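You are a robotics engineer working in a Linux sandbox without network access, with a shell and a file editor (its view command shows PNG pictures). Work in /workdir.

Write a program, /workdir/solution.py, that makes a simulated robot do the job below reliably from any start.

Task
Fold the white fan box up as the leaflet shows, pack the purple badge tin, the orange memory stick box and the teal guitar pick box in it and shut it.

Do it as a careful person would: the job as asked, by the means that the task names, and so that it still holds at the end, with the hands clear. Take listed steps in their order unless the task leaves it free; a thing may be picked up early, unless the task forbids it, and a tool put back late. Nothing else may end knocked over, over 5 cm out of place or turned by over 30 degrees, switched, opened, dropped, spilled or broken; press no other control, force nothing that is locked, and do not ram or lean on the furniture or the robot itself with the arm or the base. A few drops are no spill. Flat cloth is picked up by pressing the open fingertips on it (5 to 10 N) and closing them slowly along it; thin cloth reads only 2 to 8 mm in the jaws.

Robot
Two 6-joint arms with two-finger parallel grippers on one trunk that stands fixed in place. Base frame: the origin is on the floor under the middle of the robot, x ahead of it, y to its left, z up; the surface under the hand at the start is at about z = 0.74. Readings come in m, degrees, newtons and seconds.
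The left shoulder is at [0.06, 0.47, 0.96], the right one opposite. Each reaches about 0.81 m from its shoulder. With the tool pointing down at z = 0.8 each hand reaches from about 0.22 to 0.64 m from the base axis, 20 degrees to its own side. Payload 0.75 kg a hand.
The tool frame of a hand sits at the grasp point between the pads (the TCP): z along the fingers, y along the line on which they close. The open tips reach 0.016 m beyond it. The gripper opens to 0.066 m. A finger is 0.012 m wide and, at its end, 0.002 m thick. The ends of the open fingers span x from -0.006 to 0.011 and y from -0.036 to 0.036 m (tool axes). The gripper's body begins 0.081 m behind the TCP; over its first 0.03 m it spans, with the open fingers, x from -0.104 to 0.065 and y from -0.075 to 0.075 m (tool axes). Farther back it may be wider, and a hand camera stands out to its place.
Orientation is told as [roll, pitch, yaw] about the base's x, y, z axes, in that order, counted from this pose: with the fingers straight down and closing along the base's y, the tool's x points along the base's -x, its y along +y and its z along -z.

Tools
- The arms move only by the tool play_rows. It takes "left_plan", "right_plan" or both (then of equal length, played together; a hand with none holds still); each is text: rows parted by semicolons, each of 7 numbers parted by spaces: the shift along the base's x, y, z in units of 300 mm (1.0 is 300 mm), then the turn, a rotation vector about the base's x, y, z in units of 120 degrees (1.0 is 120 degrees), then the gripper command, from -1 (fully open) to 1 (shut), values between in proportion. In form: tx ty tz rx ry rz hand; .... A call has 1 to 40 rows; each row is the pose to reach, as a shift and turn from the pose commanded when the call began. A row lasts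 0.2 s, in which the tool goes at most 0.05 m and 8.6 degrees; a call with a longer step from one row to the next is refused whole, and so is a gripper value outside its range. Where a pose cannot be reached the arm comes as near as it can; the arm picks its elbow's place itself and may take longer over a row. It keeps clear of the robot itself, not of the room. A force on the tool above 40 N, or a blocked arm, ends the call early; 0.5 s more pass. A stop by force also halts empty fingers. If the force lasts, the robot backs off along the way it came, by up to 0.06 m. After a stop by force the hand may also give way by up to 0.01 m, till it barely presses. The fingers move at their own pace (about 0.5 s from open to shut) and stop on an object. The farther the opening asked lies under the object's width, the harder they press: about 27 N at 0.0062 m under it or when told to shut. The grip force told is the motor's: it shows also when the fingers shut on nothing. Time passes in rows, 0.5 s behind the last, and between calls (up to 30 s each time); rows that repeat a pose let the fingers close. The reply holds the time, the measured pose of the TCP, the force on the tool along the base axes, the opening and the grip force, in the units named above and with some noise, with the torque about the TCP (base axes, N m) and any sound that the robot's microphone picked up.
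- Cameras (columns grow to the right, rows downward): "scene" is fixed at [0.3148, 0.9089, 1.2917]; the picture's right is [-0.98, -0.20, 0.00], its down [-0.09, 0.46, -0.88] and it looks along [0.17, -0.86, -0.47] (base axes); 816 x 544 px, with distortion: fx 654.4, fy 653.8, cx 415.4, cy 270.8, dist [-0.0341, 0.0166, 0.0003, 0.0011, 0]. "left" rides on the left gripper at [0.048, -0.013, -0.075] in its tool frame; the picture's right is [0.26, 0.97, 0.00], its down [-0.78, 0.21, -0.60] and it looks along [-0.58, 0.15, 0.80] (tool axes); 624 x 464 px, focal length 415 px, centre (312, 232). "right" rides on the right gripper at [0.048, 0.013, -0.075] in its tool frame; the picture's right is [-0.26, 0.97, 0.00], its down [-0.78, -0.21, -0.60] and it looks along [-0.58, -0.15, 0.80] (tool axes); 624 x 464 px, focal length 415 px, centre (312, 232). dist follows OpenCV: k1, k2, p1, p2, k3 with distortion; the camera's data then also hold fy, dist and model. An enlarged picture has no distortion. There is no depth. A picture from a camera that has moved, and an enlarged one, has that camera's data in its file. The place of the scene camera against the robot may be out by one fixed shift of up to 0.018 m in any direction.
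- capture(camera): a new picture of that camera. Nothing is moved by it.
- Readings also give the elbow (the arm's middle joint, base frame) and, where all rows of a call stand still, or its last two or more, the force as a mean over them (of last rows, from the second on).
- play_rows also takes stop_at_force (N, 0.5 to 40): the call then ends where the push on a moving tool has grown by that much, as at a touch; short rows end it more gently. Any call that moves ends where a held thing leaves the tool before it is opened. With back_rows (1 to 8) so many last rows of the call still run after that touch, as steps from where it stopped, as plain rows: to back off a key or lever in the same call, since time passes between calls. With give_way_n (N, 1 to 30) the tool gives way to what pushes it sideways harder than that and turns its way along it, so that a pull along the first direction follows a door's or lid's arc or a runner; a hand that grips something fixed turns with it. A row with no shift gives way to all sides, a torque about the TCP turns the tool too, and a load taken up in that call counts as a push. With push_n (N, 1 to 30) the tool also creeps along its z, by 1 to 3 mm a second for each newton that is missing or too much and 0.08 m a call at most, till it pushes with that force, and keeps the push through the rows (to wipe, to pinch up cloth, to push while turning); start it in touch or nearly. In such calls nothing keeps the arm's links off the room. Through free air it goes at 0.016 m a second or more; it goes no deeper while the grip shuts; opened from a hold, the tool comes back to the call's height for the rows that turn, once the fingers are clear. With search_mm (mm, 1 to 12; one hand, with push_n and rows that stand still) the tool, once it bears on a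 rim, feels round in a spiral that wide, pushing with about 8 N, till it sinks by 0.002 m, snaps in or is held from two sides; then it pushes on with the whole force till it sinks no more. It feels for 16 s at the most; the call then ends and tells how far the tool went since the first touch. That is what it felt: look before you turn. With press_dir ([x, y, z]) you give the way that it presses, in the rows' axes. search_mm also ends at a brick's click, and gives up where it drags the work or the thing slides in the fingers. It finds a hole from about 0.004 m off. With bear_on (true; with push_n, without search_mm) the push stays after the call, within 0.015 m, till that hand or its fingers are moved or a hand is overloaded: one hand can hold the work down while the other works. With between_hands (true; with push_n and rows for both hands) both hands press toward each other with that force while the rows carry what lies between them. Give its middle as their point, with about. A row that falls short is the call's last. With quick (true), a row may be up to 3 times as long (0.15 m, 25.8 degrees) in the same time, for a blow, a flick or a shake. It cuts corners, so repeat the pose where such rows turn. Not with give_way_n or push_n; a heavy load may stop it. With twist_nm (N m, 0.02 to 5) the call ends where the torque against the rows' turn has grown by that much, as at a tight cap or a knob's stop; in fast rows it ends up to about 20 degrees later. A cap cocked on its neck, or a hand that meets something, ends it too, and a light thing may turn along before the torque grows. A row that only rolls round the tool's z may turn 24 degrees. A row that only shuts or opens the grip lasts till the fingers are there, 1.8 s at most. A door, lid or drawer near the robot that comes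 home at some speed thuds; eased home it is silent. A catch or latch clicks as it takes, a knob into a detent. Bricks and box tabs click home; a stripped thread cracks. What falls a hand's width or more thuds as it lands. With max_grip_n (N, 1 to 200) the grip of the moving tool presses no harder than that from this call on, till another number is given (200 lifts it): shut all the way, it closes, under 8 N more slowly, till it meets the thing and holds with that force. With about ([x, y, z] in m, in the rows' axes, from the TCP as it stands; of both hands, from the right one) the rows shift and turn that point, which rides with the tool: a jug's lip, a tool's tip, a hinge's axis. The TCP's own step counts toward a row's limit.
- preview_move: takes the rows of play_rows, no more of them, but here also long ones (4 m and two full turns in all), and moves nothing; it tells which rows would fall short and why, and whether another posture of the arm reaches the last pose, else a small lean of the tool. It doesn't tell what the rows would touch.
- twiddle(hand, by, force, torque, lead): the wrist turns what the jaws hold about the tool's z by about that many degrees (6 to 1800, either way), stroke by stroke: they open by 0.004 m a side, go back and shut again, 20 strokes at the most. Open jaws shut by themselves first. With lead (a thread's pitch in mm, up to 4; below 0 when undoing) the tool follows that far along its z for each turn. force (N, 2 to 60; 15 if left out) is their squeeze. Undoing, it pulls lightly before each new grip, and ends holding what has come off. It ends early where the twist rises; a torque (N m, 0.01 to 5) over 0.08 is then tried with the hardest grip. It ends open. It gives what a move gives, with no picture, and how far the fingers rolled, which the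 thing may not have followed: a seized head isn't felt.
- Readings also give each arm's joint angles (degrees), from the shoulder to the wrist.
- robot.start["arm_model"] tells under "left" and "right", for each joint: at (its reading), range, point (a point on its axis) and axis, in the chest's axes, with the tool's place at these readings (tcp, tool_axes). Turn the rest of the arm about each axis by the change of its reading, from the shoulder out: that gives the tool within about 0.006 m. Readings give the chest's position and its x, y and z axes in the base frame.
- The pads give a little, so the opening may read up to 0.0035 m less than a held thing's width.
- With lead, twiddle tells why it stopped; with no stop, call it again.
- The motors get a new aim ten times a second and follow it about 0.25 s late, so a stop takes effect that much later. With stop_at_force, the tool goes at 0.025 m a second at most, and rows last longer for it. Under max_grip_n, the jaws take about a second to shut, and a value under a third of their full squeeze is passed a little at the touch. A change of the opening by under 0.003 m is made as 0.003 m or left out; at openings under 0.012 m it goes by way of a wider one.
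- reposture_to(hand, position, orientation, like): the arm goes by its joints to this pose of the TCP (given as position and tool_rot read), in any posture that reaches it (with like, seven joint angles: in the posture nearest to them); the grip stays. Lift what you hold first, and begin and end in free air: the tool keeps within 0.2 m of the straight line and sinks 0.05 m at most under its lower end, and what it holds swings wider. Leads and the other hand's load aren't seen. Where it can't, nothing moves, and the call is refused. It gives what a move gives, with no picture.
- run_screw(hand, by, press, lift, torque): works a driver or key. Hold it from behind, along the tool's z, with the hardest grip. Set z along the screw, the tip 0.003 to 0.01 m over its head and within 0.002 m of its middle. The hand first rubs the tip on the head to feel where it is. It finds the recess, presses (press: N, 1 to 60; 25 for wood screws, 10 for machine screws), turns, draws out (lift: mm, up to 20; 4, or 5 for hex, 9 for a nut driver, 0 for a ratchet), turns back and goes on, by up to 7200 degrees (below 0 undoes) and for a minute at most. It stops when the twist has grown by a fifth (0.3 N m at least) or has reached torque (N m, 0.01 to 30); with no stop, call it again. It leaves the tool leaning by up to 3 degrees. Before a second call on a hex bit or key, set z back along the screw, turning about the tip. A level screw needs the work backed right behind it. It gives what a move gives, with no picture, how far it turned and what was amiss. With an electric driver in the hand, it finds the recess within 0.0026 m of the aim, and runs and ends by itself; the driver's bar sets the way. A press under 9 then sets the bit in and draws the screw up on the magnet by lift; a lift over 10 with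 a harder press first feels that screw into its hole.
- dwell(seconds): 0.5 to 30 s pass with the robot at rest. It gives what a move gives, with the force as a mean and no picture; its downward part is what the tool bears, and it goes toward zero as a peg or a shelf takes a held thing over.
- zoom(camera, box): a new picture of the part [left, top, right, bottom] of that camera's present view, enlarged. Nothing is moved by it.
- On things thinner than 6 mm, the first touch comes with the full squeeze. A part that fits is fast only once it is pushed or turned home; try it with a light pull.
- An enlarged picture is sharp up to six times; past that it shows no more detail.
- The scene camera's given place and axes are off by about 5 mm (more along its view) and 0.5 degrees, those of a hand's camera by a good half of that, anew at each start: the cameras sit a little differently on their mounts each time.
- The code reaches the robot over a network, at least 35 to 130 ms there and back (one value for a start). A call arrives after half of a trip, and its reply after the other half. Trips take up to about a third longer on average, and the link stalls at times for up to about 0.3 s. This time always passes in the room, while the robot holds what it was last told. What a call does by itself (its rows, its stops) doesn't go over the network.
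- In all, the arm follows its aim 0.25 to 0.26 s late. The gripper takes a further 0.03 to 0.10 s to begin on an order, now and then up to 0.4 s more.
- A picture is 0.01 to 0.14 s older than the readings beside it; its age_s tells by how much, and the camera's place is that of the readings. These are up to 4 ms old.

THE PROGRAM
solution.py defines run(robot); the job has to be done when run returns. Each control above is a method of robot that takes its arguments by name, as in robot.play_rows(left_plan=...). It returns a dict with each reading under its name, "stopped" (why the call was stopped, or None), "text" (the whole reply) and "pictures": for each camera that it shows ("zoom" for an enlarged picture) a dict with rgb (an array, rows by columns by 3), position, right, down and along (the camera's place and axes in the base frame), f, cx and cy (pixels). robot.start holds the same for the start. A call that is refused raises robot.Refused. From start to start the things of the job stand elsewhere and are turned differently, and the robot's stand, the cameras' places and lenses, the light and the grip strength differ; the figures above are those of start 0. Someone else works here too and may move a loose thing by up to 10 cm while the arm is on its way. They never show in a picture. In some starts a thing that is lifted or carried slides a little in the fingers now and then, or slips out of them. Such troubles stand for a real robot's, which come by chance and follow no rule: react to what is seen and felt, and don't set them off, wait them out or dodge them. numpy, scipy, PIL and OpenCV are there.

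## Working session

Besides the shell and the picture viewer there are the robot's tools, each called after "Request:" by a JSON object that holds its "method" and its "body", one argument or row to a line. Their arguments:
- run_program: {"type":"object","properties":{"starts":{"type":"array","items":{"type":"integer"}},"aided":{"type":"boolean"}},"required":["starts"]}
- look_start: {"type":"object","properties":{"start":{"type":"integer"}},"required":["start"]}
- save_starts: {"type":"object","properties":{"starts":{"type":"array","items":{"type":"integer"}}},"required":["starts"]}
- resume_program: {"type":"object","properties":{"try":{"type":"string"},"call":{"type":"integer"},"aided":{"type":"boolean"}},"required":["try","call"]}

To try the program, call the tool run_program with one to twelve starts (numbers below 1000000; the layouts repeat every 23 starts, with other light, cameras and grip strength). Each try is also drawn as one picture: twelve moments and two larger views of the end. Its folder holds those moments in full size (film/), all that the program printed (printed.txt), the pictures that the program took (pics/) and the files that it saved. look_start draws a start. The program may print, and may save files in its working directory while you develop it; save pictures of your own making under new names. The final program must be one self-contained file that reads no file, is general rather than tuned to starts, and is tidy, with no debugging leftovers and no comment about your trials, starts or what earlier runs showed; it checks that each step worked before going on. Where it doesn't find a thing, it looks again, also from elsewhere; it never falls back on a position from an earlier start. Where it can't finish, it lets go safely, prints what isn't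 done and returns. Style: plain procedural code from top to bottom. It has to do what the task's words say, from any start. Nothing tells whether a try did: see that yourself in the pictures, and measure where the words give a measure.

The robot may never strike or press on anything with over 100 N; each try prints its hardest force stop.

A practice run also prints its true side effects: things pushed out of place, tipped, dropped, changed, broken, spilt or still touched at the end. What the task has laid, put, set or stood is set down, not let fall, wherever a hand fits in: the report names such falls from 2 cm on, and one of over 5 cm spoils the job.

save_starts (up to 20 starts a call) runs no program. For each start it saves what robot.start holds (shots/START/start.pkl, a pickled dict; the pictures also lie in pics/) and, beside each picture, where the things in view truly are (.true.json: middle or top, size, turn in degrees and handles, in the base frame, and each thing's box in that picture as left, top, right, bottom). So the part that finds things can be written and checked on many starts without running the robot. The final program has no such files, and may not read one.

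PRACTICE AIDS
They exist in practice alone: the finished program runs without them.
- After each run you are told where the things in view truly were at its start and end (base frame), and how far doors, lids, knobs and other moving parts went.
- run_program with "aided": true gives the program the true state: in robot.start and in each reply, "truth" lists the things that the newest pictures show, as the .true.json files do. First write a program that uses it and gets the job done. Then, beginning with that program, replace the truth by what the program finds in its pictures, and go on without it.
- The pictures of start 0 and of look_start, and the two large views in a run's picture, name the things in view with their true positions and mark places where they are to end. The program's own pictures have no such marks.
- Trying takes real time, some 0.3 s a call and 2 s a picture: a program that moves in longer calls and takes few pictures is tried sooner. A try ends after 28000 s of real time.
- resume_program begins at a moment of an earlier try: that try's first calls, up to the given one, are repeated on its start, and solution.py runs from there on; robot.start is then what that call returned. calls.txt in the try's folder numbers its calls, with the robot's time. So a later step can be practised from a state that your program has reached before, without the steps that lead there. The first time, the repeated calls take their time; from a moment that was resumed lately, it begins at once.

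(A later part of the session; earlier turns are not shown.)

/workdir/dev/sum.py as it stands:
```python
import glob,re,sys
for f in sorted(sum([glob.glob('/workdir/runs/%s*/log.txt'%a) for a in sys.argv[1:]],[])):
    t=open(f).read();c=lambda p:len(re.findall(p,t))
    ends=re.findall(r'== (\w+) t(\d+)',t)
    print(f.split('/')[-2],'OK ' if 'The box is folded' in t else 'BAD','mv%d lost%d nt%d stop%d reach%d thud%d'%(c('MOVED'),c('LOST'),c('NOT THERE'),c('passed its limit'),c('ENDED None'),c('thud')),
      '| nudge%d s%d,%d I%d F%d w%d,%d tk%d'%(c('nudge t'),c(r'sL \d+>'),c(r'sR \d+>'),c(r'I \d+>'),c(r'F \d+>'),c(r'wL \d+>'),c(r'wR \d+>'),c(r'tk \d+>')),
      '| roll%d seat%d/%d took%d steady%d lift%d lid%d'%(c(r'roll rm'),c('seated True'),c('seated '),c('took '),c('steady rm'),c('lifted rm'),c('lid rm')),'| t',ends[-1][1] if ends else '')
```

Request:
{"method": "run_program", "body": {
  "starts": [21,37,23,24,25,26,27,28]
}}

```text
start 21: the program ran to its end; ended at 1248 s after 727 calls; force stops 7, the hardest at 50 N; side effects: none; picture: runs/098_start21/film.png
truly, at the start (base frame, m): white fan box middle [0.343, 0.154, 0.741], turned -34.0 degrees; purple badge tin middle [0.622, -0.128, 0.758], turned 74.0 degrees; white fan box inside top [0.344, 0.155, 0.743], turned -34.0 degrees; orange memory stick box middle [0.562, -0.074, 0.757], turned 55.0 degrees; teal guitar pick box middle [0.486, -0.051, 0.757], turned 71.0 degrees; white fan box back wall middle [0.394, 0.23, 0.741], turned to -0.0 degrees (shut 90.0, open 0.0); white fan box right side middle [0.434, 0.094, 0.741], turned to 0.0 degrees (shut 90.0, open 0.0); white fan box right back ear middle [0.484, 0.17, 0.741], turned to 0.0 degrees (shut 90.0,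 open 0.0); white fan box left side middle [0.252, 0.214, 0.741], turned to 0.0 degrees (shut 90.0, open 0.0); white fan box front wall middle [0.292, 0.078, 0.741], turned to -0.0 degrees (shut 90.0, open 0.0); white fan box left back ear middle [0.303, 0.29, 0.741], turned to 0.0 degrees (shut 90.0, open 0.0); white fan box lid middle [0.442, 0.303, 0.741], turned to -0.0 degrees (shut 90.0, open 0.0); white fan box wall top middle [0.278, 0.056, 0.741], turned to -0.0 degrees (shut 90.0, open 0.0); white fan box right front ear middle [0.382, 0.015, 0.741], turned to -0.0 degrees (shut 90.0, open 0.0); white fan box right lid wing middle [0.526, 0.25, 0.741], turned to 0.0 degrees (shut 90.0, open 0.0); white fan box left front ear middle [0.2, 0.136, 0.741], turned to -0.0 degrees (shut 90.0, open 0.0)
truly, at the end (base frame, m): white fan box middle [0.38, 0.18, 0.741], turned -18.0 degrees; white fan box inside top [0.38, 0.181, 0.743], turned -18.0 degrees; white fan box left back ear middle [0.342, 0.262, 0.764], turned to 89.3 degrees (shut 90.0, open 0.0); white fan box left lid wing middle [0.303, 0.21, 0.769], turned to 88.1 degrees (shut 90.0, open 0.0); white fan box left side middle [0.297, 0.207, 0.764], turned to 89.2 degrees (shut 90.0, open 0.0); white fan box lid middle [0.382, 0.186, 0.786], turned to 93.0 degrees (shut 90.0, open 0.0); white fan box back wall middle [0.402, 0.246, 0.764], turned to 87.2 degrees (shut 90.0, open 0.0); white fan box wall top middle [0.359, 0.117, 0.787], turned to 81.8 degrees (shut 90.0, open 0.0); white fan box lid flap middle [0.362, 0.125, 0.768], turned to 86.6 degrees (shut 90.0, open 0.0); white fan box inner wall middle [0.36, 0.121, 0.765], turned to 97.2 degrees (shut 90.0, open 0.0); white fan box front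 wall middle [0.358, 0.114, 0.764], turned to 89.4 degrees (shut 90.0, open 0.0); white fan box right lid wing middle [0.458, 0.158, 0.769], turned to 92.2 degrees (shut 90.0, open 0.0); white fan box right side middle [0.462, 0.152, 0.764], turned to 89.2 degrees (shut 90.0, open 0.0)
truly, parts that move: white fan box back wall turns from 90 (shut) to 0 (open) degrees: -0 at the start, -0.7 to 90.6 on the way, 87.2 at the end; white fan box right side turns from 90 (shut) to 0 (open) degrees: 0 at the start, 0 to 147.6 on the way, 89.2 at the end; white fan box right back ear turns from 90 (shut) to 0 (open) degrees: 0 at the start, -23.2 to 156.3 on the way, 89.3 at the end; white fan box left side turns from 90 (shut) to 0 (open) degrees: 0 at the start, 0 to 150.3 on the way, 89.2 at the end; white fan box front wall turns from 90 (shut) to 0 (open) degrees: -0 at the start, -0.1 to 92.3 on the way, 89.4 at the end; white fan box left back ear turns from 90 (shut) to 0 (open) degrees: 0 at the start, -31.3 to 154.2 on the way, 89.3 at the end; white fan box lid turns from 90 (shut) to 0 (open) degrees: -0 at the start, -0.3 to 93 on the way, 93 at the end; white fan box wall top turns from 90 (shut) to 0 (open) degrees: -0 at the start, -0 to 84.5 on the way, 81.8 at the end
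The box is folded, packed and shut.

start 37: the program ran to its end; ended at 1140 s after 690 calls; force stops 3, the hardest at 52 N; side effects: none; picture: runs/098_start37/film.png
truly, at the start (base frame, m): white fan box middle [0.319, 0.133, 0.741], turned -73.0 degrees; purple badge tin middle [0.589, -0.166, 0.758], turned 64.0 degrees; white fan box inside top [0.32, 0.134, 0.743], turned -73.0 degrees; orange memory stick box middle [0.539, -0.102, 0.757], turned 45.0 degrees; teal guitar pick box middle [0.468, -0.066, 0.757], turned 61.0 degrees; white fan box back wall middle [0.407, 0.16, 0.741], turned to -0.0 degrees (shut 90.0, open 0.0); white fan box left back ear middle [0.375, 0.264, 0.741], turned to 0.0 degrees (shut 90.0, open 0.0); white fan box left side middle [0.287, 0.238, 0.741], turned to 0.0 degrees (shut 90.0, open 0.0); white fan box lid middle [0.49, 0.185, 0.741], turned to -0.0 degrees (shut 90.0, open 0.0); white fan box left lid wing middle [0.464, 0.28, 0.741], turned to 0.0 degrees (shut 90.0, open 0.0); white fan box right back ear middle [0.438, 0.055, 0.741], turned to 0.0 degrees (shut 90.0, open 0.0); white fan box right side middle [0.35, 0.029, 0.741], turned to 0.0 degrees (shut 90.0, open 0.0); white fan box front wall middle [0.231, 0.107, 0.741], turned to -0.0 degrees (shut 90.0, open 0.0); white fan box right lid wing middle [0.521, 0.091, 0.741], turned to 0.0 degrees (shut 90.0, open 0.0); white fan box left front ear middle [0.197, 0.21, 0.741], turned to -0.0 degrees (shut 90.0, open 0.0); white fan box wall top middle [0.206, 0.099, 0.741], turned to -0.0 degrees (shut 90.0, open 0.0)
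truly, at the end (base frame, m): white fan box middle [0.359, 0.16, 0.741], turned -22.0 degrees; white fan box inside top [0.359, 0.161, 0.743], turned -22.0 degrees; orange memory stick box middle [0.37, 0.197, 0.751], turned 158.0 degrees; white fan box left back ear middle [0.326, 0.244, 0.764], turned to 89.5 degrees (shut 90.0, open 0.0); white fan box left lid wing middle [0.284, 0.192, 0.77], turned to 92.7 degrees (shut 90.0, open 0.0); white fan box back wall middle [0.384, 0.224, 0.764], turned to 88.9 degrees (shut 90.0, open 0.0); white fan box left side middle [0.278, 0.192, 0.764], turned to 89.0 degrees (shut 90.0, open 0.0); white fan box lid middle [0.361, 0.165, 0.787], turned to 90.7 degrees (shut 90.0, open 0.0); white fan box wall top middle [0.334, 0.098, 0.787], turned to 82.9 degrees (shut 90.0, open 0.0); white fan box left front ear middle [0.28, 0.12, 0.765], turned to 89.6 degrees (shut 90.0, open 0.0); white fan box lid flap middle [0.337, 0.105, 0.769], turned to 89.2 degrees (shut 90.0, open 0.0); white fan box inner wall middle [0.336, 0.102, 0.765], turned to 96.1 degrees (shut 90.0, open 0.0); white fan box right lid wing middle [0.435, 0.132, 0.77], turned to 92.7 degrees (shut 90.0, open 0.0); white fan box front wall middle [0.333, 0.095, 0.764], turned to 89.4 degrees (shut 90.0, open 0.0); white fan box right side middle [0.439, 0.127, 0.764], turned to 89.0 degrees (shut 90.0, open 0.0); white fan box right front ear middle [0.388, 0.077, 0.765], turned to 89.6 degrees (shut 90.0, open 0.0)
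truly, parts that move: white fan box back wall turns from 90 (shut) to 0 (open) degrees: -0 at the start, -0.9 to 90.6 on the way, 88.9 at the end; white fan box left back ear turns from 90 (shut) to 0 (open) degrees: 0 at the start, -29.1 to 154.8 on the way, 89.5 at the end; white fan box left side turns from 90 (shut) to 0 (open) degrees: 0 at the start, 0 to 149.7 on the way, 89 at the end; white fan box lid turns from 90 (shut) to 0 (open) degrees: -0 at the start, -0.2 to 90.7 on the way, 90.7 at the end; white fan box left lid wing turns from 90 (shut) to 0 (open) degrees: 0 at the start, 0 to 167 on the way, 92.7 at the end; white fan box right back ear turns from 90 (shut) to 0 (open) degrees: 0 at the start, -26 to 157.9 on the way, 89.5 at the end; white fan box right side turns from 90 (shut) to 0 (open) degrees: 0 at the start, 0 to 148.4 on the way, 89 at the end; white fan box front wall turns from 90 (shut) to 0 (open) degrees: -0 at the start, -0.1 to 91.3 on the way, 89.4 at the end
The box is folded, packed and shut.

start 23: the program ran to its end; ended at 1111 s after 676 calls; force stops 1, the hardest at 42 N; side effects: none; picture: runs/098_start23/film.png
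truly, at the start (base frame, m): white fan box middle [0.459, 0.238, 0.741], turned -75.0 degrees; purple badge tin middle [0.434, -0.022, 0.758], turned -180.0 degrees; white fan box inside top [0.46, 0.238, 0.743], turned -75.0 degrees; orange memory stick box middle [0.399, -0.094, 0.757], turned 161.0 degrees; teal guitar pick box middle [0.397, -0.174, 0.757], turned 177.0 degrees; brown goods board middle [0.408, -0.096, 0.744], turned 168.0 degrees; white fan box inner wall middle [0.32, 0.201, 0.741], turned to 0.0 degrees (shut 90.0, open 0.0); white fan box wall top middle [0.345, 0.208, 0.741], turned to -0.0 degrees (shut 90.0, open 0.0); white fan box right front ear middle [0.395, 0.108, 0.741], turned to -0.0 degrees (shut 90.0, open 0.0); white fan box front wall middle [0.37, 0.214, 0.741], turned to -0.0 degrees (shut 90.0, open 0.0); white fan box right side middle [0.486, 0.132, 0.741], turned to 0.0 degrees (shut 90.0, open 0.0); white fan box left front ear middle [0.34, 0.319, 0.741], turned to -0.0 degrees (shut 90.0, open 0.0); white fan box left side middle [0.431, 0.343, 0.741], turned to 0.0 degrees (shut 90.0, open 0.0); white fan box right back ear middle [0.574, 0.156, 0.741], turned to 0.0 degrees (shut 90.0, open 0.0); white fan box back wall middle [0.547, 0.261, 0.741], turned to -0.0 degrees (shut 90.0, open 0.0); white fan box left back ear middle [0.519, 0.366, 0.741], turned to 0.0 degrees (shut 90.0, open 0.0)
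truly, at the end (base frame, m): white fan box middle [0.383, 0.174, 0.741], turned -18.0 degrees; white fan box left back ear middle [0.346, 0.256, 0.764], turned to 89.5 degrees (shut 90.0, open 0.0); white fan box left lid wing middle [0.308, 0.203, 0.77], turned to 93.5 degrees (shut 90.0, open 0.0); white fan box left side middle [0.301, 0.202, 0.764], turned to 89.0 degrees (shut 90.0, open 0.0); white fan box back wall middle [0.405, 0.241, 0.764], turned to 88.7 degrees (shut 90.0, open 0.0); white fan box lid middle [0.385, 0.18, 0.787], turned to 91.0 degrees (shut 90.0, open 0.0); white fan box right back ear middle [0.463, 0.218, 0.764], turned to 89.5 degrees (shut 90.0, open 0.0); white fan box wall top middle [0.363, 0.112, 0.787], turned to 82.2 degrees (shut 90.0, open 0.0); white fan box lid flap middle [0.365, 0.119, 0.769], turned to 88.9 degrees (shut 90.0, open 0.0); white fan box inner wall middle [0.364, 0.115, 0.765], turned to 96.8 degrees (shut 90.0, open 0.0); white fan box right lid wing middle [0.461, 0.152, 0.77], turned to 93.2 degrees (shut 90.0, open 0.0); white fan box front wall middle [0.362, 0.109, 0.764], turned to 89.4 degrees (shut 90.0, open 0.0); white fan box right side middle [0.466, 0.147, 0.764], turned to 89.0 degrees (shut 90.0, open 0.0)
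truly, parts that move: white fan box inner wall turns from 90 (shut) to 0 (open) degrees: 0 at the start, 0 to 119.1 on the way, 96.8 at the end; white fan box wall top turns from 90 (shut) to 0 (open) degrees: -0 at the start, -0 to 85 on the way, 82.2 at the end; white fan box right front ear turns from 90 (shut) to 0 (open) degrees: -0 at the start, -27.3 to 156.4 on the way, 89.6 at the end; white fan box front wall turns from 90 (shut) to 0 (open) degrees: -0 at the start, -0.1 to 90.8 on the way, 89.4 at the end; white fan box right side turns from 90 (shut) to 0 (open) degrees: 0 at the start, 0 to 148.8 on the way, 89 at the end; white fan box left front ear turns from 90 (shut) to 0 (open) degrees: -0 at the start, -27.2 to 153.2 on the way, 89.6 at the end; white fan box left side turns from 90 (shut) to 0 (open) degrees: 0 at the start, 0 to 148.9 on the way, 89 at the end; white fan box right back ear turns from 90 (shut) to 0 (open) degrees: 0 at the start, -27.5 to 156.3 on the way, 89.5 at the end
The box is folded, packed and shut.

start 24: the program ran to its end; ended at 1127 s after 694 calls; force stops 3, the hardest at 50 N; side effects: none; picture: runs/098_start24/film.png
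truly, at the start (base frame, m): white fan box middle [0.438, 0.235, 0.741], turned -79.0 degrees; purple badge tin middle [0.374, -0.086, 0.758], turned -118.0 degrees; white fan box inside top [0.439, 0.235, 0.743], turned -79.0 degrees; orange memory stick box middle [0.422, -0.151, 0.757], turned -137.0 degrees; teal guitar pick box middle [0.491, -0.189, 0.757], turned -121.0 degrees; brown goods board middle [0.428, -0.143, 0.744], turned -130.0 degrees; white fan box right front ear middle [0.365, 0.11, 0.741], turned to -0.0 degrees (shut 90.0, open 0.0); white fan box inner wall middle [0.297, 0.208, 0.741], turned to 0.0 degrees (shut 90.0, open 0.0); white fan box wall top middle [0.322, 0.213, 0.741], turned to -0.0 degrees (shut 90.0, open 0.0); white fan box right side middle [0.458, 0.128, 0.741], turned to 0.0 degrees (shut 90.0, open 0.0); white fan box front wall middle [0.347, 0.218, 0.741], turned to -0.0 degrees (shut 90.0, open 0.0); white fan box left front ear middle [0.325, 0.325, 0.741], turned to -0.0 degrees (shut 90.0, open 0.0); white fan box right back ear middle [0.548, 0.145, 0.741], turned to 0.0 degrees (shut 90.0, open 0.0); white fan box left side middle [0.417, 0.342, 0.741], turned to 0.0 degrees (shut 90.0, open 0.0); yellow kids t-shirt middle [0.683, -0.236, 0.772], its own corners (two of the hem, then the upper outer ends) [[0.604, -0.24, 0.741], [0.676, -0.232, 0.741], [0.732, -0.334, 0.741], [0.628, -0.159, 0.741]], the middle of its top edge [0.767, -0.258, 0.745], 20% lying open; white fan box back wall middle [0.528, 0.252, 0.741], turned to -0.0 degrees (shut 90.0, open 0.0)
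truly, at the end (base frame, m): white fan box middle [0.388, 0.19, 0.741], turned -19.0 degrees; white fan box inside top [0.388, 0.191, 0.743], turned -19.0 degrees; white fan box left back ear middle [0.351, 0.272, 0.764], turned to 89.4 degrees (shut 90.0, open 0.0); white fan box left lid wing middle [0.312, 0.22, 0.769], turned to 92.6 degrees (shut 90.0, open 0.0); white fan box left side middle [0.306, 0.218, 0.764], turned to 89.2 degrees (shut 90.0, open 0.0); white fan box lid middle [0.39, 0.197, 0.786], turned to 93.0 degrees (shut 90.0, open 0.0); white fan box back wall middle [0.411, 0.256, 0.764], turned to 87.2 degrees (shut 90.0, open 0.0); white fan box wall top middle [0.366, 0.127, 0.787], turned to 83.1 degrees (shut 90.0, open 0.0); white fan box lid flap middle [0.369, 0.135, 0.768], turned to 86.6 degrees (shut 90.0, open 0.0); white fan box inner wall middle [0.367, 0.131, 0.765], turned to 95.9 degrees (shut 90.0, open 0.0); white fan box front wall middle [0.365, 0.124, 0.764], turned to 89.4 degrees (shut 90.0, open 0.0); white fan box right lid wing middle [0.466, 0.167, 0.769], turned to 92.7 degrees (shut 90.0, open 0.0); white fan box right side middle [0.47, 0.161, 0.764], turned to 89.2 degrees (shut 90.0, open 0.0)
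truly, parts that move: white fan box right front ear turns from 90 (shut) to 0 (open) degrees: -0 at the start, -26.5 to 157.4 on the way, 89.6 at the end; white fan box inner wall turns from 90 (shut) to 0 (open) degrees: 0 at the start, 0 to 121.6 on the way, 95.9 at the end; white fan box wall top turns from 90 (shut) to 0 (open) degrees: -0 at the start, -0 to 85.3 on the way, 83.1 at the end; white fan box right side turns from 90 (shut) to 0 (open) degrees: 0 at the start, 0 to 148.7 on the way, 89.2 at the end; white fan box front wall turns from 90 (shut) to 0 (open) degrees: -0 at the start, -0.1 to 91.3 on the way, 89.4 at the end; white fan box left front ear turns from 90 (shut) to 0 (open) degrees: -0 at the start, -26.7 to 154.1 on the way, 89.6 at the end; white fan box right back ear turns from 90 (shut) to 0 (open) degrees: 0 at the start, -26.7 to 154.9 on the way, 89.4 at the end; white fan box left side turns from 90 (shut) to 0 (open) degrees: 0 at the start, 0 to 148.8 on the way, 89.2 at the end
The box is folded, packed and shut.

start 25: the program ran to its end; ended at 1236 s after 711 calls; force stops 1, the hardest at 40 N; side effects: none; picture: runs/098_start25/film.png
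truly, at the start (base frame, m): white fan box middle [0.523, 0.173, 0.741], turned 3.0 degrees; purple badge tin middle [0.491, -0.126, 0.758], turned 162.0 degrees; white fan box inside top [0.523, 0.175, 0.743], turned 3.0 degrees; orange memory stick box middle [0.435, -0.183, 0.757], turned 143.0 degrees; teal guitar pick box middle [0.409, -0.258, 0.757], turned 159.0 degrees; brown goods board middle [0.443, -0.188, 0.744], turned 150.0 degrees; white fan box left front ear middle [0.42, 0.074, 0.741], turned to -0.0 degrees (shut 90.0, open 0.0); white fan box left side middle [0.414, 0.168, 0.741], turned to 0.0 degrees (shut 90.0, open 0.0); white fan box left back ear middle [0.41, 0.259, 0.741], turned to 0.0 degrees (shut 90.0, open 0.0); white fan box front wall middle [0.528, 0.082, 0.741], turned to -0.0 degrees (shut 90.0, open 0.0); white fan box wall top middle [0.53, 0.056, 0.741], turned to -0.0 degrees (shut 90.0, open 0.0); white fan box inner wall middle [0.531, 0.031, 0.741], turned to 0.0 degrees (shut 90.0, open 0.0); white fan box left lid wing middle [0.415, 0.349, 0.741], turned to 0.0 degrees (shut 90.0, open 0.0); white fan box back wall middle [0.518, 0.265, 0.741], turned to -0.0 degrees (shut 90.0, open 0.0)
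truly, at the end (base frame, m): white fan box middle [0.387, 0.184, 0.741], turned -16.0 degrees; white fan box inside top [0.387, 0.185, 0.743], turned -16.0 degrees; white fan box left back ear middle [0.347, 0.264, 0.764], turned to 89.4 degrees (shut 90.0, open 0.0); white fan box left lid wing middle [0.311, 0.211, 0.769], turned to 94.4 degrees (shut 90.0, open 0.0); white fan box left side middle [0.304, 0.208, 0.764], turned to 89.5 degrees (shut 90.0, open 0.0); white fan box back wall middle [0.407, 0.251, 0.764], turned to 87.2 degrees (shut 90.0, open 0.0); white fan box lid middle [0.389, 0.191, 0.786], turned to 93.2 degrees (shut 90.0, open 0.0); white fan box right back ear middle [0.464, 0.23, 0.764], turned to 89.4 degrees (shut 90.0, open 0.0); white fan box wall top middle [0.368, 0.12, 0.787], turned to 81.8 degrees (shut 90.0, open 0.0); white fan box left front ear middle [0.312, 0.137, 0.764], turned to 89.6 degrees (shut 90.0, open 0.0); white fan box lid flap middle [0.37, 0.128, 0.767], turned to 86.4 degrees (shut 90.0, open 0.0); white fan box inner wall middle [0.369, 0.124, 0.765], turned to 97.2 degrees (shut 90.0, open 0.0); white fan box right lid wing middle [0.466, 0.165, 0.769], turned to 93.3 degrees (shut 90.0, open 0.0); white fan box front wall middle [0.367, 0.117, 0.764], turned to 89.4 degrees (shut 90.0, open 0.0); white fan box right side middle [0.47, 0.159, 0.764], turned to 89.5 degrees (shut 90.0, open 0.0)
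truly, parts that move: white fan box left front ear turns from 90 (shut) to 0 (open) degrees: -0 at the start, -37.2 to 155 on the way, 89.6 at the end; white fan box left side turns from 90 (shut) to 0 (open) degrees: 0 at the start, 0 to 151.5 on the way, 89.5 at the end; white fan box left back ear turns from 90 (shut) to 0 (open) degrees: 0 at the start, -37.5 to 155.2 on the way, 89.4 at the end; white fan box front wall turns from 90 (shut) to 0 (open) degrees: -0 at the start, -0.1 to 90.9 on the way, 89.4 at the end; white fan box wall top turns from 90 (shut) to 0 (open) degrees: -0 at the start, -0 to 84.2 on the way, 81.8 at the end; white fan box inner wall turns from 90 (shut) to 0 (open) degrees: 0 at the start, 0 to 118.9 on the way, 97.2 at the end; white fan box left lid wing turns from 90 (shut) to 0 (open) degrees: 0 at the start, 0 to 169.7 on the way, 94.4 at the end; white fan box back wall turns from 90 (shut) to 0 (open) degrees: -0 at the start, -0.8 to 90.6 on the way, 87.2 at the end
The box is folded, packed and shut.

start 26: the program ran to its end; ended at 1155 s after 726 calls; force stops 6, the hardest at 49 N; side effects: none; picture: runs/098_start26/film.png
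truly, at the start (base frame, m): white fan box middle [0.42, 0.29, 0.741], turned -91.0 degrees; purple badge tin middle [0.438, -0.018, 0.758], turned -167.0 degrees; white fan box inside top [0.422, 0.29, 0.743], turned -91.0 degrees; orange memory stick box middle [0.42, -0.096, 0.757], turned 174.0 degrees; teal guitar pick box middle [0.437, -0.174, 0.757], turned -170.0 degrees; white fan box right side middle [0.418, 0.181, 0.741], turned to 0.0 degrees (shut 90.0, open 0.0); white fan box right front ear middle [0.324, 0.182, 0.741], turned to -0.0 degrees (shut 90.0, open 0.0); white fan box front wall middle [0.329, 0.291, 0.741], turned to -0.0 degrees (shut 90.0, open 0.0); white fan box wall top middle [0.303, 0.292, 0.741], turned to -0.0 degrees (shut 90.0, open 0.0); white fan box right back ear middle [0.51, 0.179, 0.741], turned to 0.0 degrees (shut 90.0, open 0.0); white fan box inner wall middle [0.277, 0.292, 0.741], turned to 0.0 degrees (shut 90.0, open 0.0); white fan box back wall middle [0.512, 0.288, 0.741], turned to -0.0 degrees (shut 90.0, open 0.0); brown goods board middle [0.43, -0.096, 0.744], turned -179.0 degrees; white fan box left side middle [0.422, 0.399, 0.741], turned to 0.0 degrees (shut 90.0, open 0.0); white fan box left front ear middle [0.328, 0.4, 0.741], turned to -0.0 degrees (shut 90.0, open 0.0); white fan box right lid wing middle [0.6, 0.188, 0.741], turned to 0.0 degrees (shut 90.0, open 0.0)
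truly, at the end (base frame, m): white fan box middle [0.384, 0.185, 0.741], turned -19.0 degrees; white fan box left back ear middle [0.348, 0.268, 0.764], turned to 89.3 degrees (shut 90.0, open 0.0); white fan box left lid wing middle [0.308, 0.216, 0.77], turned to 90.3 degrees (shut 90.0, open 0.0); white fan box left side middle [0.302, 0.214, 0.764], turned to 89.1 degrees (shut 90.0, open 0.0); white fan box lid middle [0.386, 0.192, 0.787], turned to 92.4 degrees (shut 90.0, open 0.0); white fan box back wall middle [0.407, 0.251, 0.764], turned to 87.2 degrees (shut 90.0, open 0.0); white fan box wall top middle [0.362, 0.123, 0.787], turned to 82.9 degrees (shut 90.0, open 0.0); white fan box lid flap middle [0.365, 0.131, 0.769], turned to 87.0 degrees (shut 90.0, open 0.0); white fan box inner wall middle [0.363, 0.126, 0.765], turned to 96.1 degrees (shut 90.0, open 0.0); white fan box front wall middle [0.361, 0.12, 0.764], turned to 89.4 degrees (shut 90.0, open 0.0); white fan box right lid wing middle [0.462, 0.162, 0.77], turned to 92.2 degrees (shut 90.0, open 0.0); white fan box right side middle [0.466, 0.156, 0.764], turned to 89.1 degrees (shut 90.0, open 0.0)
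truly, parts that move: white fan box right side turns from 90 (shut) to 0 (open) degrees: 0 at the start, 0 to 149.7 on the way, 89.1 at the end; white fan box right front ear turns from 90 (shut) to 0 (open) degrees: -0 at the start, -29.3 to 157 on the way, 89.6 at the end; white fan box front wall turns from 90 (shut) to 0 (open) degrees: -0 at the start, -0.1 to 91.4 on the way, 89.4 at the end; white fan box wall top turns from 90 (shut) to 0 (open) degrees: -0 at the start, -0 to 85.6 on the way, 82.9 at the end; white fan box right back ear turns from 90 (shut) to 0 (open) degrees: 0 at the start, -29.5 to 157.1 on the way, 89.3 at the end; white fan box inner wall turns from 90 (shut) to 0 (open) degrees: 0 at the start, 0 to 120.1 on the way, 96.1 at the end; white fan box back wall turns from 90 (shut) to 0 (open) degrees: -0 at the start, -0.5 to 90.6 on the way, 87.2 at the end; white fan box left side turns from 90 (shut) to 0 (open) degrees: 0 at the start, 0 to 149.8 on the way, 89.1 at the end
The box is folded, packed and shut.

start 27: the program ran to its end; ended at 1118 s after 693 calls; force stops 2, the hardest at 48 N; side effects: none; picture: runs/098_start27/film.png
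truly, at the start (base frame, m): white fan box middle [0.446, 0.179, 0.741], turned -59.0 degrees; purple badge tin middle [0.446, -0.276, 0.758], turned 47.0 degrees; white fan box inside top [0.447, 0.18, 0.743], turned -59.0 degrees; orange memory stick box middle [0.418, -0.201, 0.757], turned 28.0 degrees; teal guitar pick box middle [0.36, -0.146, 0.757], turned 44.0 degrees; white fan box wall top middle [0.344, 0.119, 0.741], turned to -0.0 degrees (shut 90.0, open 0.0); white fan box inner wall middle [0.323, 0.106, 0.741], turned to 0.0 degrees (shut 90.0, open 0.0); white fan box front wall middle [0.367, 0.132, 0.741], turned to -0.0 degrees (shut 90.0, open 0.0); brown goods board middle [0.41, -0.207, 0.744], turned 35.0 degrees; white fan box left front ear middle [0.309, 0.225, 0.741], turned to -0.0 degrees (shut 90.0, open 0.0); white fan box right front ear middle [0.42, 0.037, 0.741], turned to -0.0 degrees (shut 90.0, open 0.0); white fan box left side middle [0.39, 0.273, 0.741], turned to 0.0 degrees (shut 90.0, open 0.0); white fan box right side middle [0.501, 0.085, 0.741], turned to 0.0 degrees (shut 90.0, open 0.0); white fan box back wall middle [0.525, 0.226, 0.741], turned to -0.0 degrees (shut 90.0, open 0.0); white fan box left back ear middle [0.469, 0.319, 0.741], turned to 0.0 degrees (shut 90.0, open 0.0); white fan box right back ear middle [0.58, 0.132, 0.741], turned to 0.0 degrees (shut 90.0, open 0.0)
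truly, at the end (base frame, m): white fan box middle [0.392, 0.181, 0.741], turned -18.0 degrees; white fan box left back ear middle [0.355, 0.263, 0.764], turned to 89.4 degrees (shut 90.0, open 0.0); white fan box left lid wing middle [0.316, 0.21, 0.77], turned to 92.1 degrees (shut 90.0, open 0.0); white fan box left side middle [0.31, 0.208, 0.764], turned to 89.0 degrees (shut 90.0, open 0.0); white fan box lid middle [0.394, 0.187, 0.787], turned to 91.2 degrees (shut 90.0, open 0.0); white fan box back wall middle [0.414, 0.247, 0.764], turned to 88.4 degrees (shut 90.0, open 0.0); white fan box wall top middle [0.372, 0.118, 0.787], turned to 83.4 degrees (shut 90.0, open 0.0); white fan box lid flap middle [0.374, 0.126, 0.769], turned to 87.7 degrees (shut 90.0, open 0.0); white fan box inner wall middle [0.373, 0.122, 0.765], turned to 96.5 degrees (shut 90.0, open 0.0); white fan box front wall middle [0.371, 0.115, 0.764], turned to 89.4 degrees (shut 90.0, open 0.0); white fan box right lid wing middle [0.471, 0.158, 0.77], turned to 90.8 degrees (shut 90.0, open 0.0); white fan box right side middle [0.475, 0.154, 0.764], turned to 89.0 degrees (shut 90.0, open 0.0)
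truly, parts that move: white fan box wall top turns from 90 (shut) to 0 (open) degrees: -0 at the start, -0 to 85.1 on the way, 83.4 at the end; white fan box inner wall turns from 90 (shut) to 0 (open) degrees: 0 at the start, 0 to 121.3 on the way, 96.5 at the end; white fan box front wall turns from 90 (shut) to 0 (open) degrees: -0 at the start, -0.1 to 91.3 on the way, 89.4 at the end; white fan box left front ear turns from 90 (shut) to 0 (open) degrees: -0 at the start, -25.6 to 154.6 on the way, 89.6 at the end; white fan box right front ear turns from 90 (shut) to 0 (open) degrees: -0 at the start, -25.2 to 159 on the way, 89.6 at the end; white fan box left side turns from 90 (shut) to 0 (open) degrees: 0 at the start, 0 to 148.4 on the way, 89 at the end; white fan box right side turns from 90 (shut) to 0 (open) degrees: 0 at the start, 0 to 148.4 on the way, 89 at the end; white fan box back wall turns from 90 (shut) to 0 (open) degrees: -0 at the start, -0.7 to 90.6 on the way, 88.4 at the end
The box is folded, packed and shut.

start 28: the program ran to its end; ended at 1267 s after 759 calls; force stops 3, the hardest at 52 N; side effects: none; picture: runs/098_start28/film.png
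truly, at the start (base frame, m): white fan box middle [0.364, 0.195, 0.741], turned -108.0 degrees; purple badge tin middle [0.443, -0.205, 0.758], turned 75.0 degrees; white fan box inside top [0.366, 0.194, 0.743], turned -108.0 degrees; orange memory stick box middle [0.382, -0.152, 0.757], turned 56.0 degrees; teal guitar pick box middle [0.306, -0.13, 0.757], turned 72.0 degrees; brown goods board middle [0.378, -0.161, 0.744], turned 63.0 degrees; white fan box right front ear middle [0.241, 0.12, 0.741], turned to -0.0 degrees (shut 90.0, open 0.0); white fan box right side middle [0.331, 0.091, 0.741], turned to 0.0 degrees (shut 90.0, open 0.0); white fan box front wall middle [0.277, 0.223, 0.741], turned to -0.0 degrees (shut 90.0, open 0.0); white fan box wall top middle [0.252, 0.231, 0.741], turned to -0.0 degrees (shut 90.0, open 0.0); white fan box inner wall middle [0.228, 0.238, 0.741], turned to 0.0 degrees (shut 90.0, open 0.0); white fan box right back ear middle [0.418, 0.063, 0.741], turned to 0.0 degrees (shut 90.0, open 0.0); white fan box back wall middle [0.452, 0.167, 0.741], turned to -0.0 degrees (shut 90.0, open 0.0); white fan box left front ear middle [0.308, 0.327, 0.741], turned to -0.0 degrees (shut 90.0, open 0.0); white fan box left side middle [0.398, 0.299, 0.741], turned to 0.0 degrees (shut 90.0, open 0.0); white fan box right lid wing middle [0.507, 0.045, 0.741], turned to 0.0 degrees (shut 90.0, open 0.0)
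truly, at the end (base frame, m): white fan box middle [0.39, 0.186, 0.741], turned -18.0 degrees; white fan box inside top [0.39, 0.188, 0.743], turned -18.0 degrees; white fan box left side middle [0.307, 0.213, 0.764], turned to 89.1 degrees (shut 90.0, open 0.0); white fan box lid middle [0.392, 0.193, 0.786], turned to 92.7 degrees (shut 90.0, open 0.0); white fan box back wall middle [0.412, 0.253, 0.764], turned to 87.4 degrees (shut 90.0, open 0.0); white fan box wall top middle [0.37, 0.123, 0.787], turned to 82.3 degrees (shut 90.0, open 0.0); white fan box lid flap middle [0.372, 0.131, 0.768], turned to 86.9 degrees (shut 90.0, open 0.0); white fan box inner wall middle [0.371, 0.127, 0.765], turned to 96.7 degrees (shut 90.0, open 0.0); white fan box front wall middle [0.369, 0.12, 0.764], turned to 89.4 degrees (shut 90.0, open 0.0); white fan box right lid wing middle [0.469, 0.165, 0.77], turned to 92.3 degrees (shut 90.0, open 0.0); white fan box right side middle [0.473, 0.159, 0.764], turned to 89.1 degrees (shut 90.0, open 0.0); white fan box right front ear middle [0.425, 0.105, 0.764], turned to 89.6 degrees (shut 90.0, open 0.0)
truly, parts that move: white fan box right front ear turns from 90 (shut) to 0 (open) degrees: -0 at the start, -24.5 to 156.1 on the way, 89.6 at the end; white fan box right side turns from 90 (shut) to 0 (open) degrees: 0 at the start, 0 to 147.9 on the way, 89.1 at the end; white fan box front wall turns from 90 (shut) to 0 (open) degrees: -0 at the start, -0.1 to 91.3 on the way, 89.4 at the end; white fan box wall top turns from 90 (shut) to 0 (open) degrees: -0 at the start, -0 to 85 on the way, 82.3 at the end; white fan box inner wall turns from 90 (shut) to 0 (open) degrees: 0 at the start, 0 to 121.7 on the way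, 96.7 at the end; white fan box right back ear turns from 90 (shut) to 0 (open) degrees: 0 at the start, -24.7 to 156.1 on the way, 89.3 at the end; white fan box back wall turns from 90 (shut) to 0 (open) degrees: -0 at the start, -0.5 to 90.6 on the way, 87.4 at the end; white fan box left front ear turns from 90 (shut) to 0 (open) degrees: -0 at the start, -25.9 to 154.5 on the way, 89.6 at the end
The box is folded, packed and shut.
```

```bash
cd /workdir && cp -r src dev/src_098 2>/dev/null; wc -l src/*.py; python3 dev/sum.py 098 | cut -c1-220 | head -150
```

```text
  413 src/a_arm.py
  396 src/b_card.py
  226 src/c_cal.py
  490 src/d_fold.py
  211 src/e_goods.py
  285 src/f_job.py
   85 src/z_dev.py
 2106 total
098_start21 OK  mv0 lost0 nt0 stop7 reach0 thud0 | nudge3 s4,5 I3 F2 w2,3 tk3 | roll9 seat1/1 took6 steady1 lift1 lid1 | t 1235
098_start23 OK  mv0 lost0 nt0 stop1 reach0 thud0 | nudge1 s5,5 I4 F3 w3,3 tk3 | roll3 seat1/1 took6 steady1 lift1 lid1 | t 1098
098_start24 OK  mv0 lost0 nt0 stop3 reach0 thud0 | nudge1 s5,4 I2 F3 w3,3 tk3 | roll6 seat1/1 took6 steady1 lift1 lid1 | t 1114
098_start25 OK  mv0 lost1 nt0 stop1 reach0 thud0 | nudge5 s4,4 I2 F3 w2,3 tk2 | roll3 seat1/1 took6 steady1 lift1 lid1 | t 1223
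098_start26 OK  mv2 lost0 nt0 stop6 reach0 thud0 | nudge1 s5,5 I3 F3 w3,3 tk2 | roll6 seat1/1 took6 steady1 lift1 lid1 | t 1143
098_start27 OK  mv0 lost0 nt0 stop2 reach0 thud0 | nudge1 s5,5 I3 F3 w3,3 tk3 | roll6 seat1/1 took6 steady1 lift1 lid1 | t 1106
098_start28 OK  mv0 lost2 nt0 stop3 reach0 thud0 | nudge0 s5,6 I4 F2 w2,4 tk3 | roll6 seat1/1 took6 steady1 lift1 lid1 | t 1244
098_start37 OK  mv0 lost0 nt0 stop3 reach0 thud0 | nudge1 s5,5 I3 F3 w3,2 tk3 | roll6 seat1/1 took6 steady1 lift1 lid1 | t 1126
```

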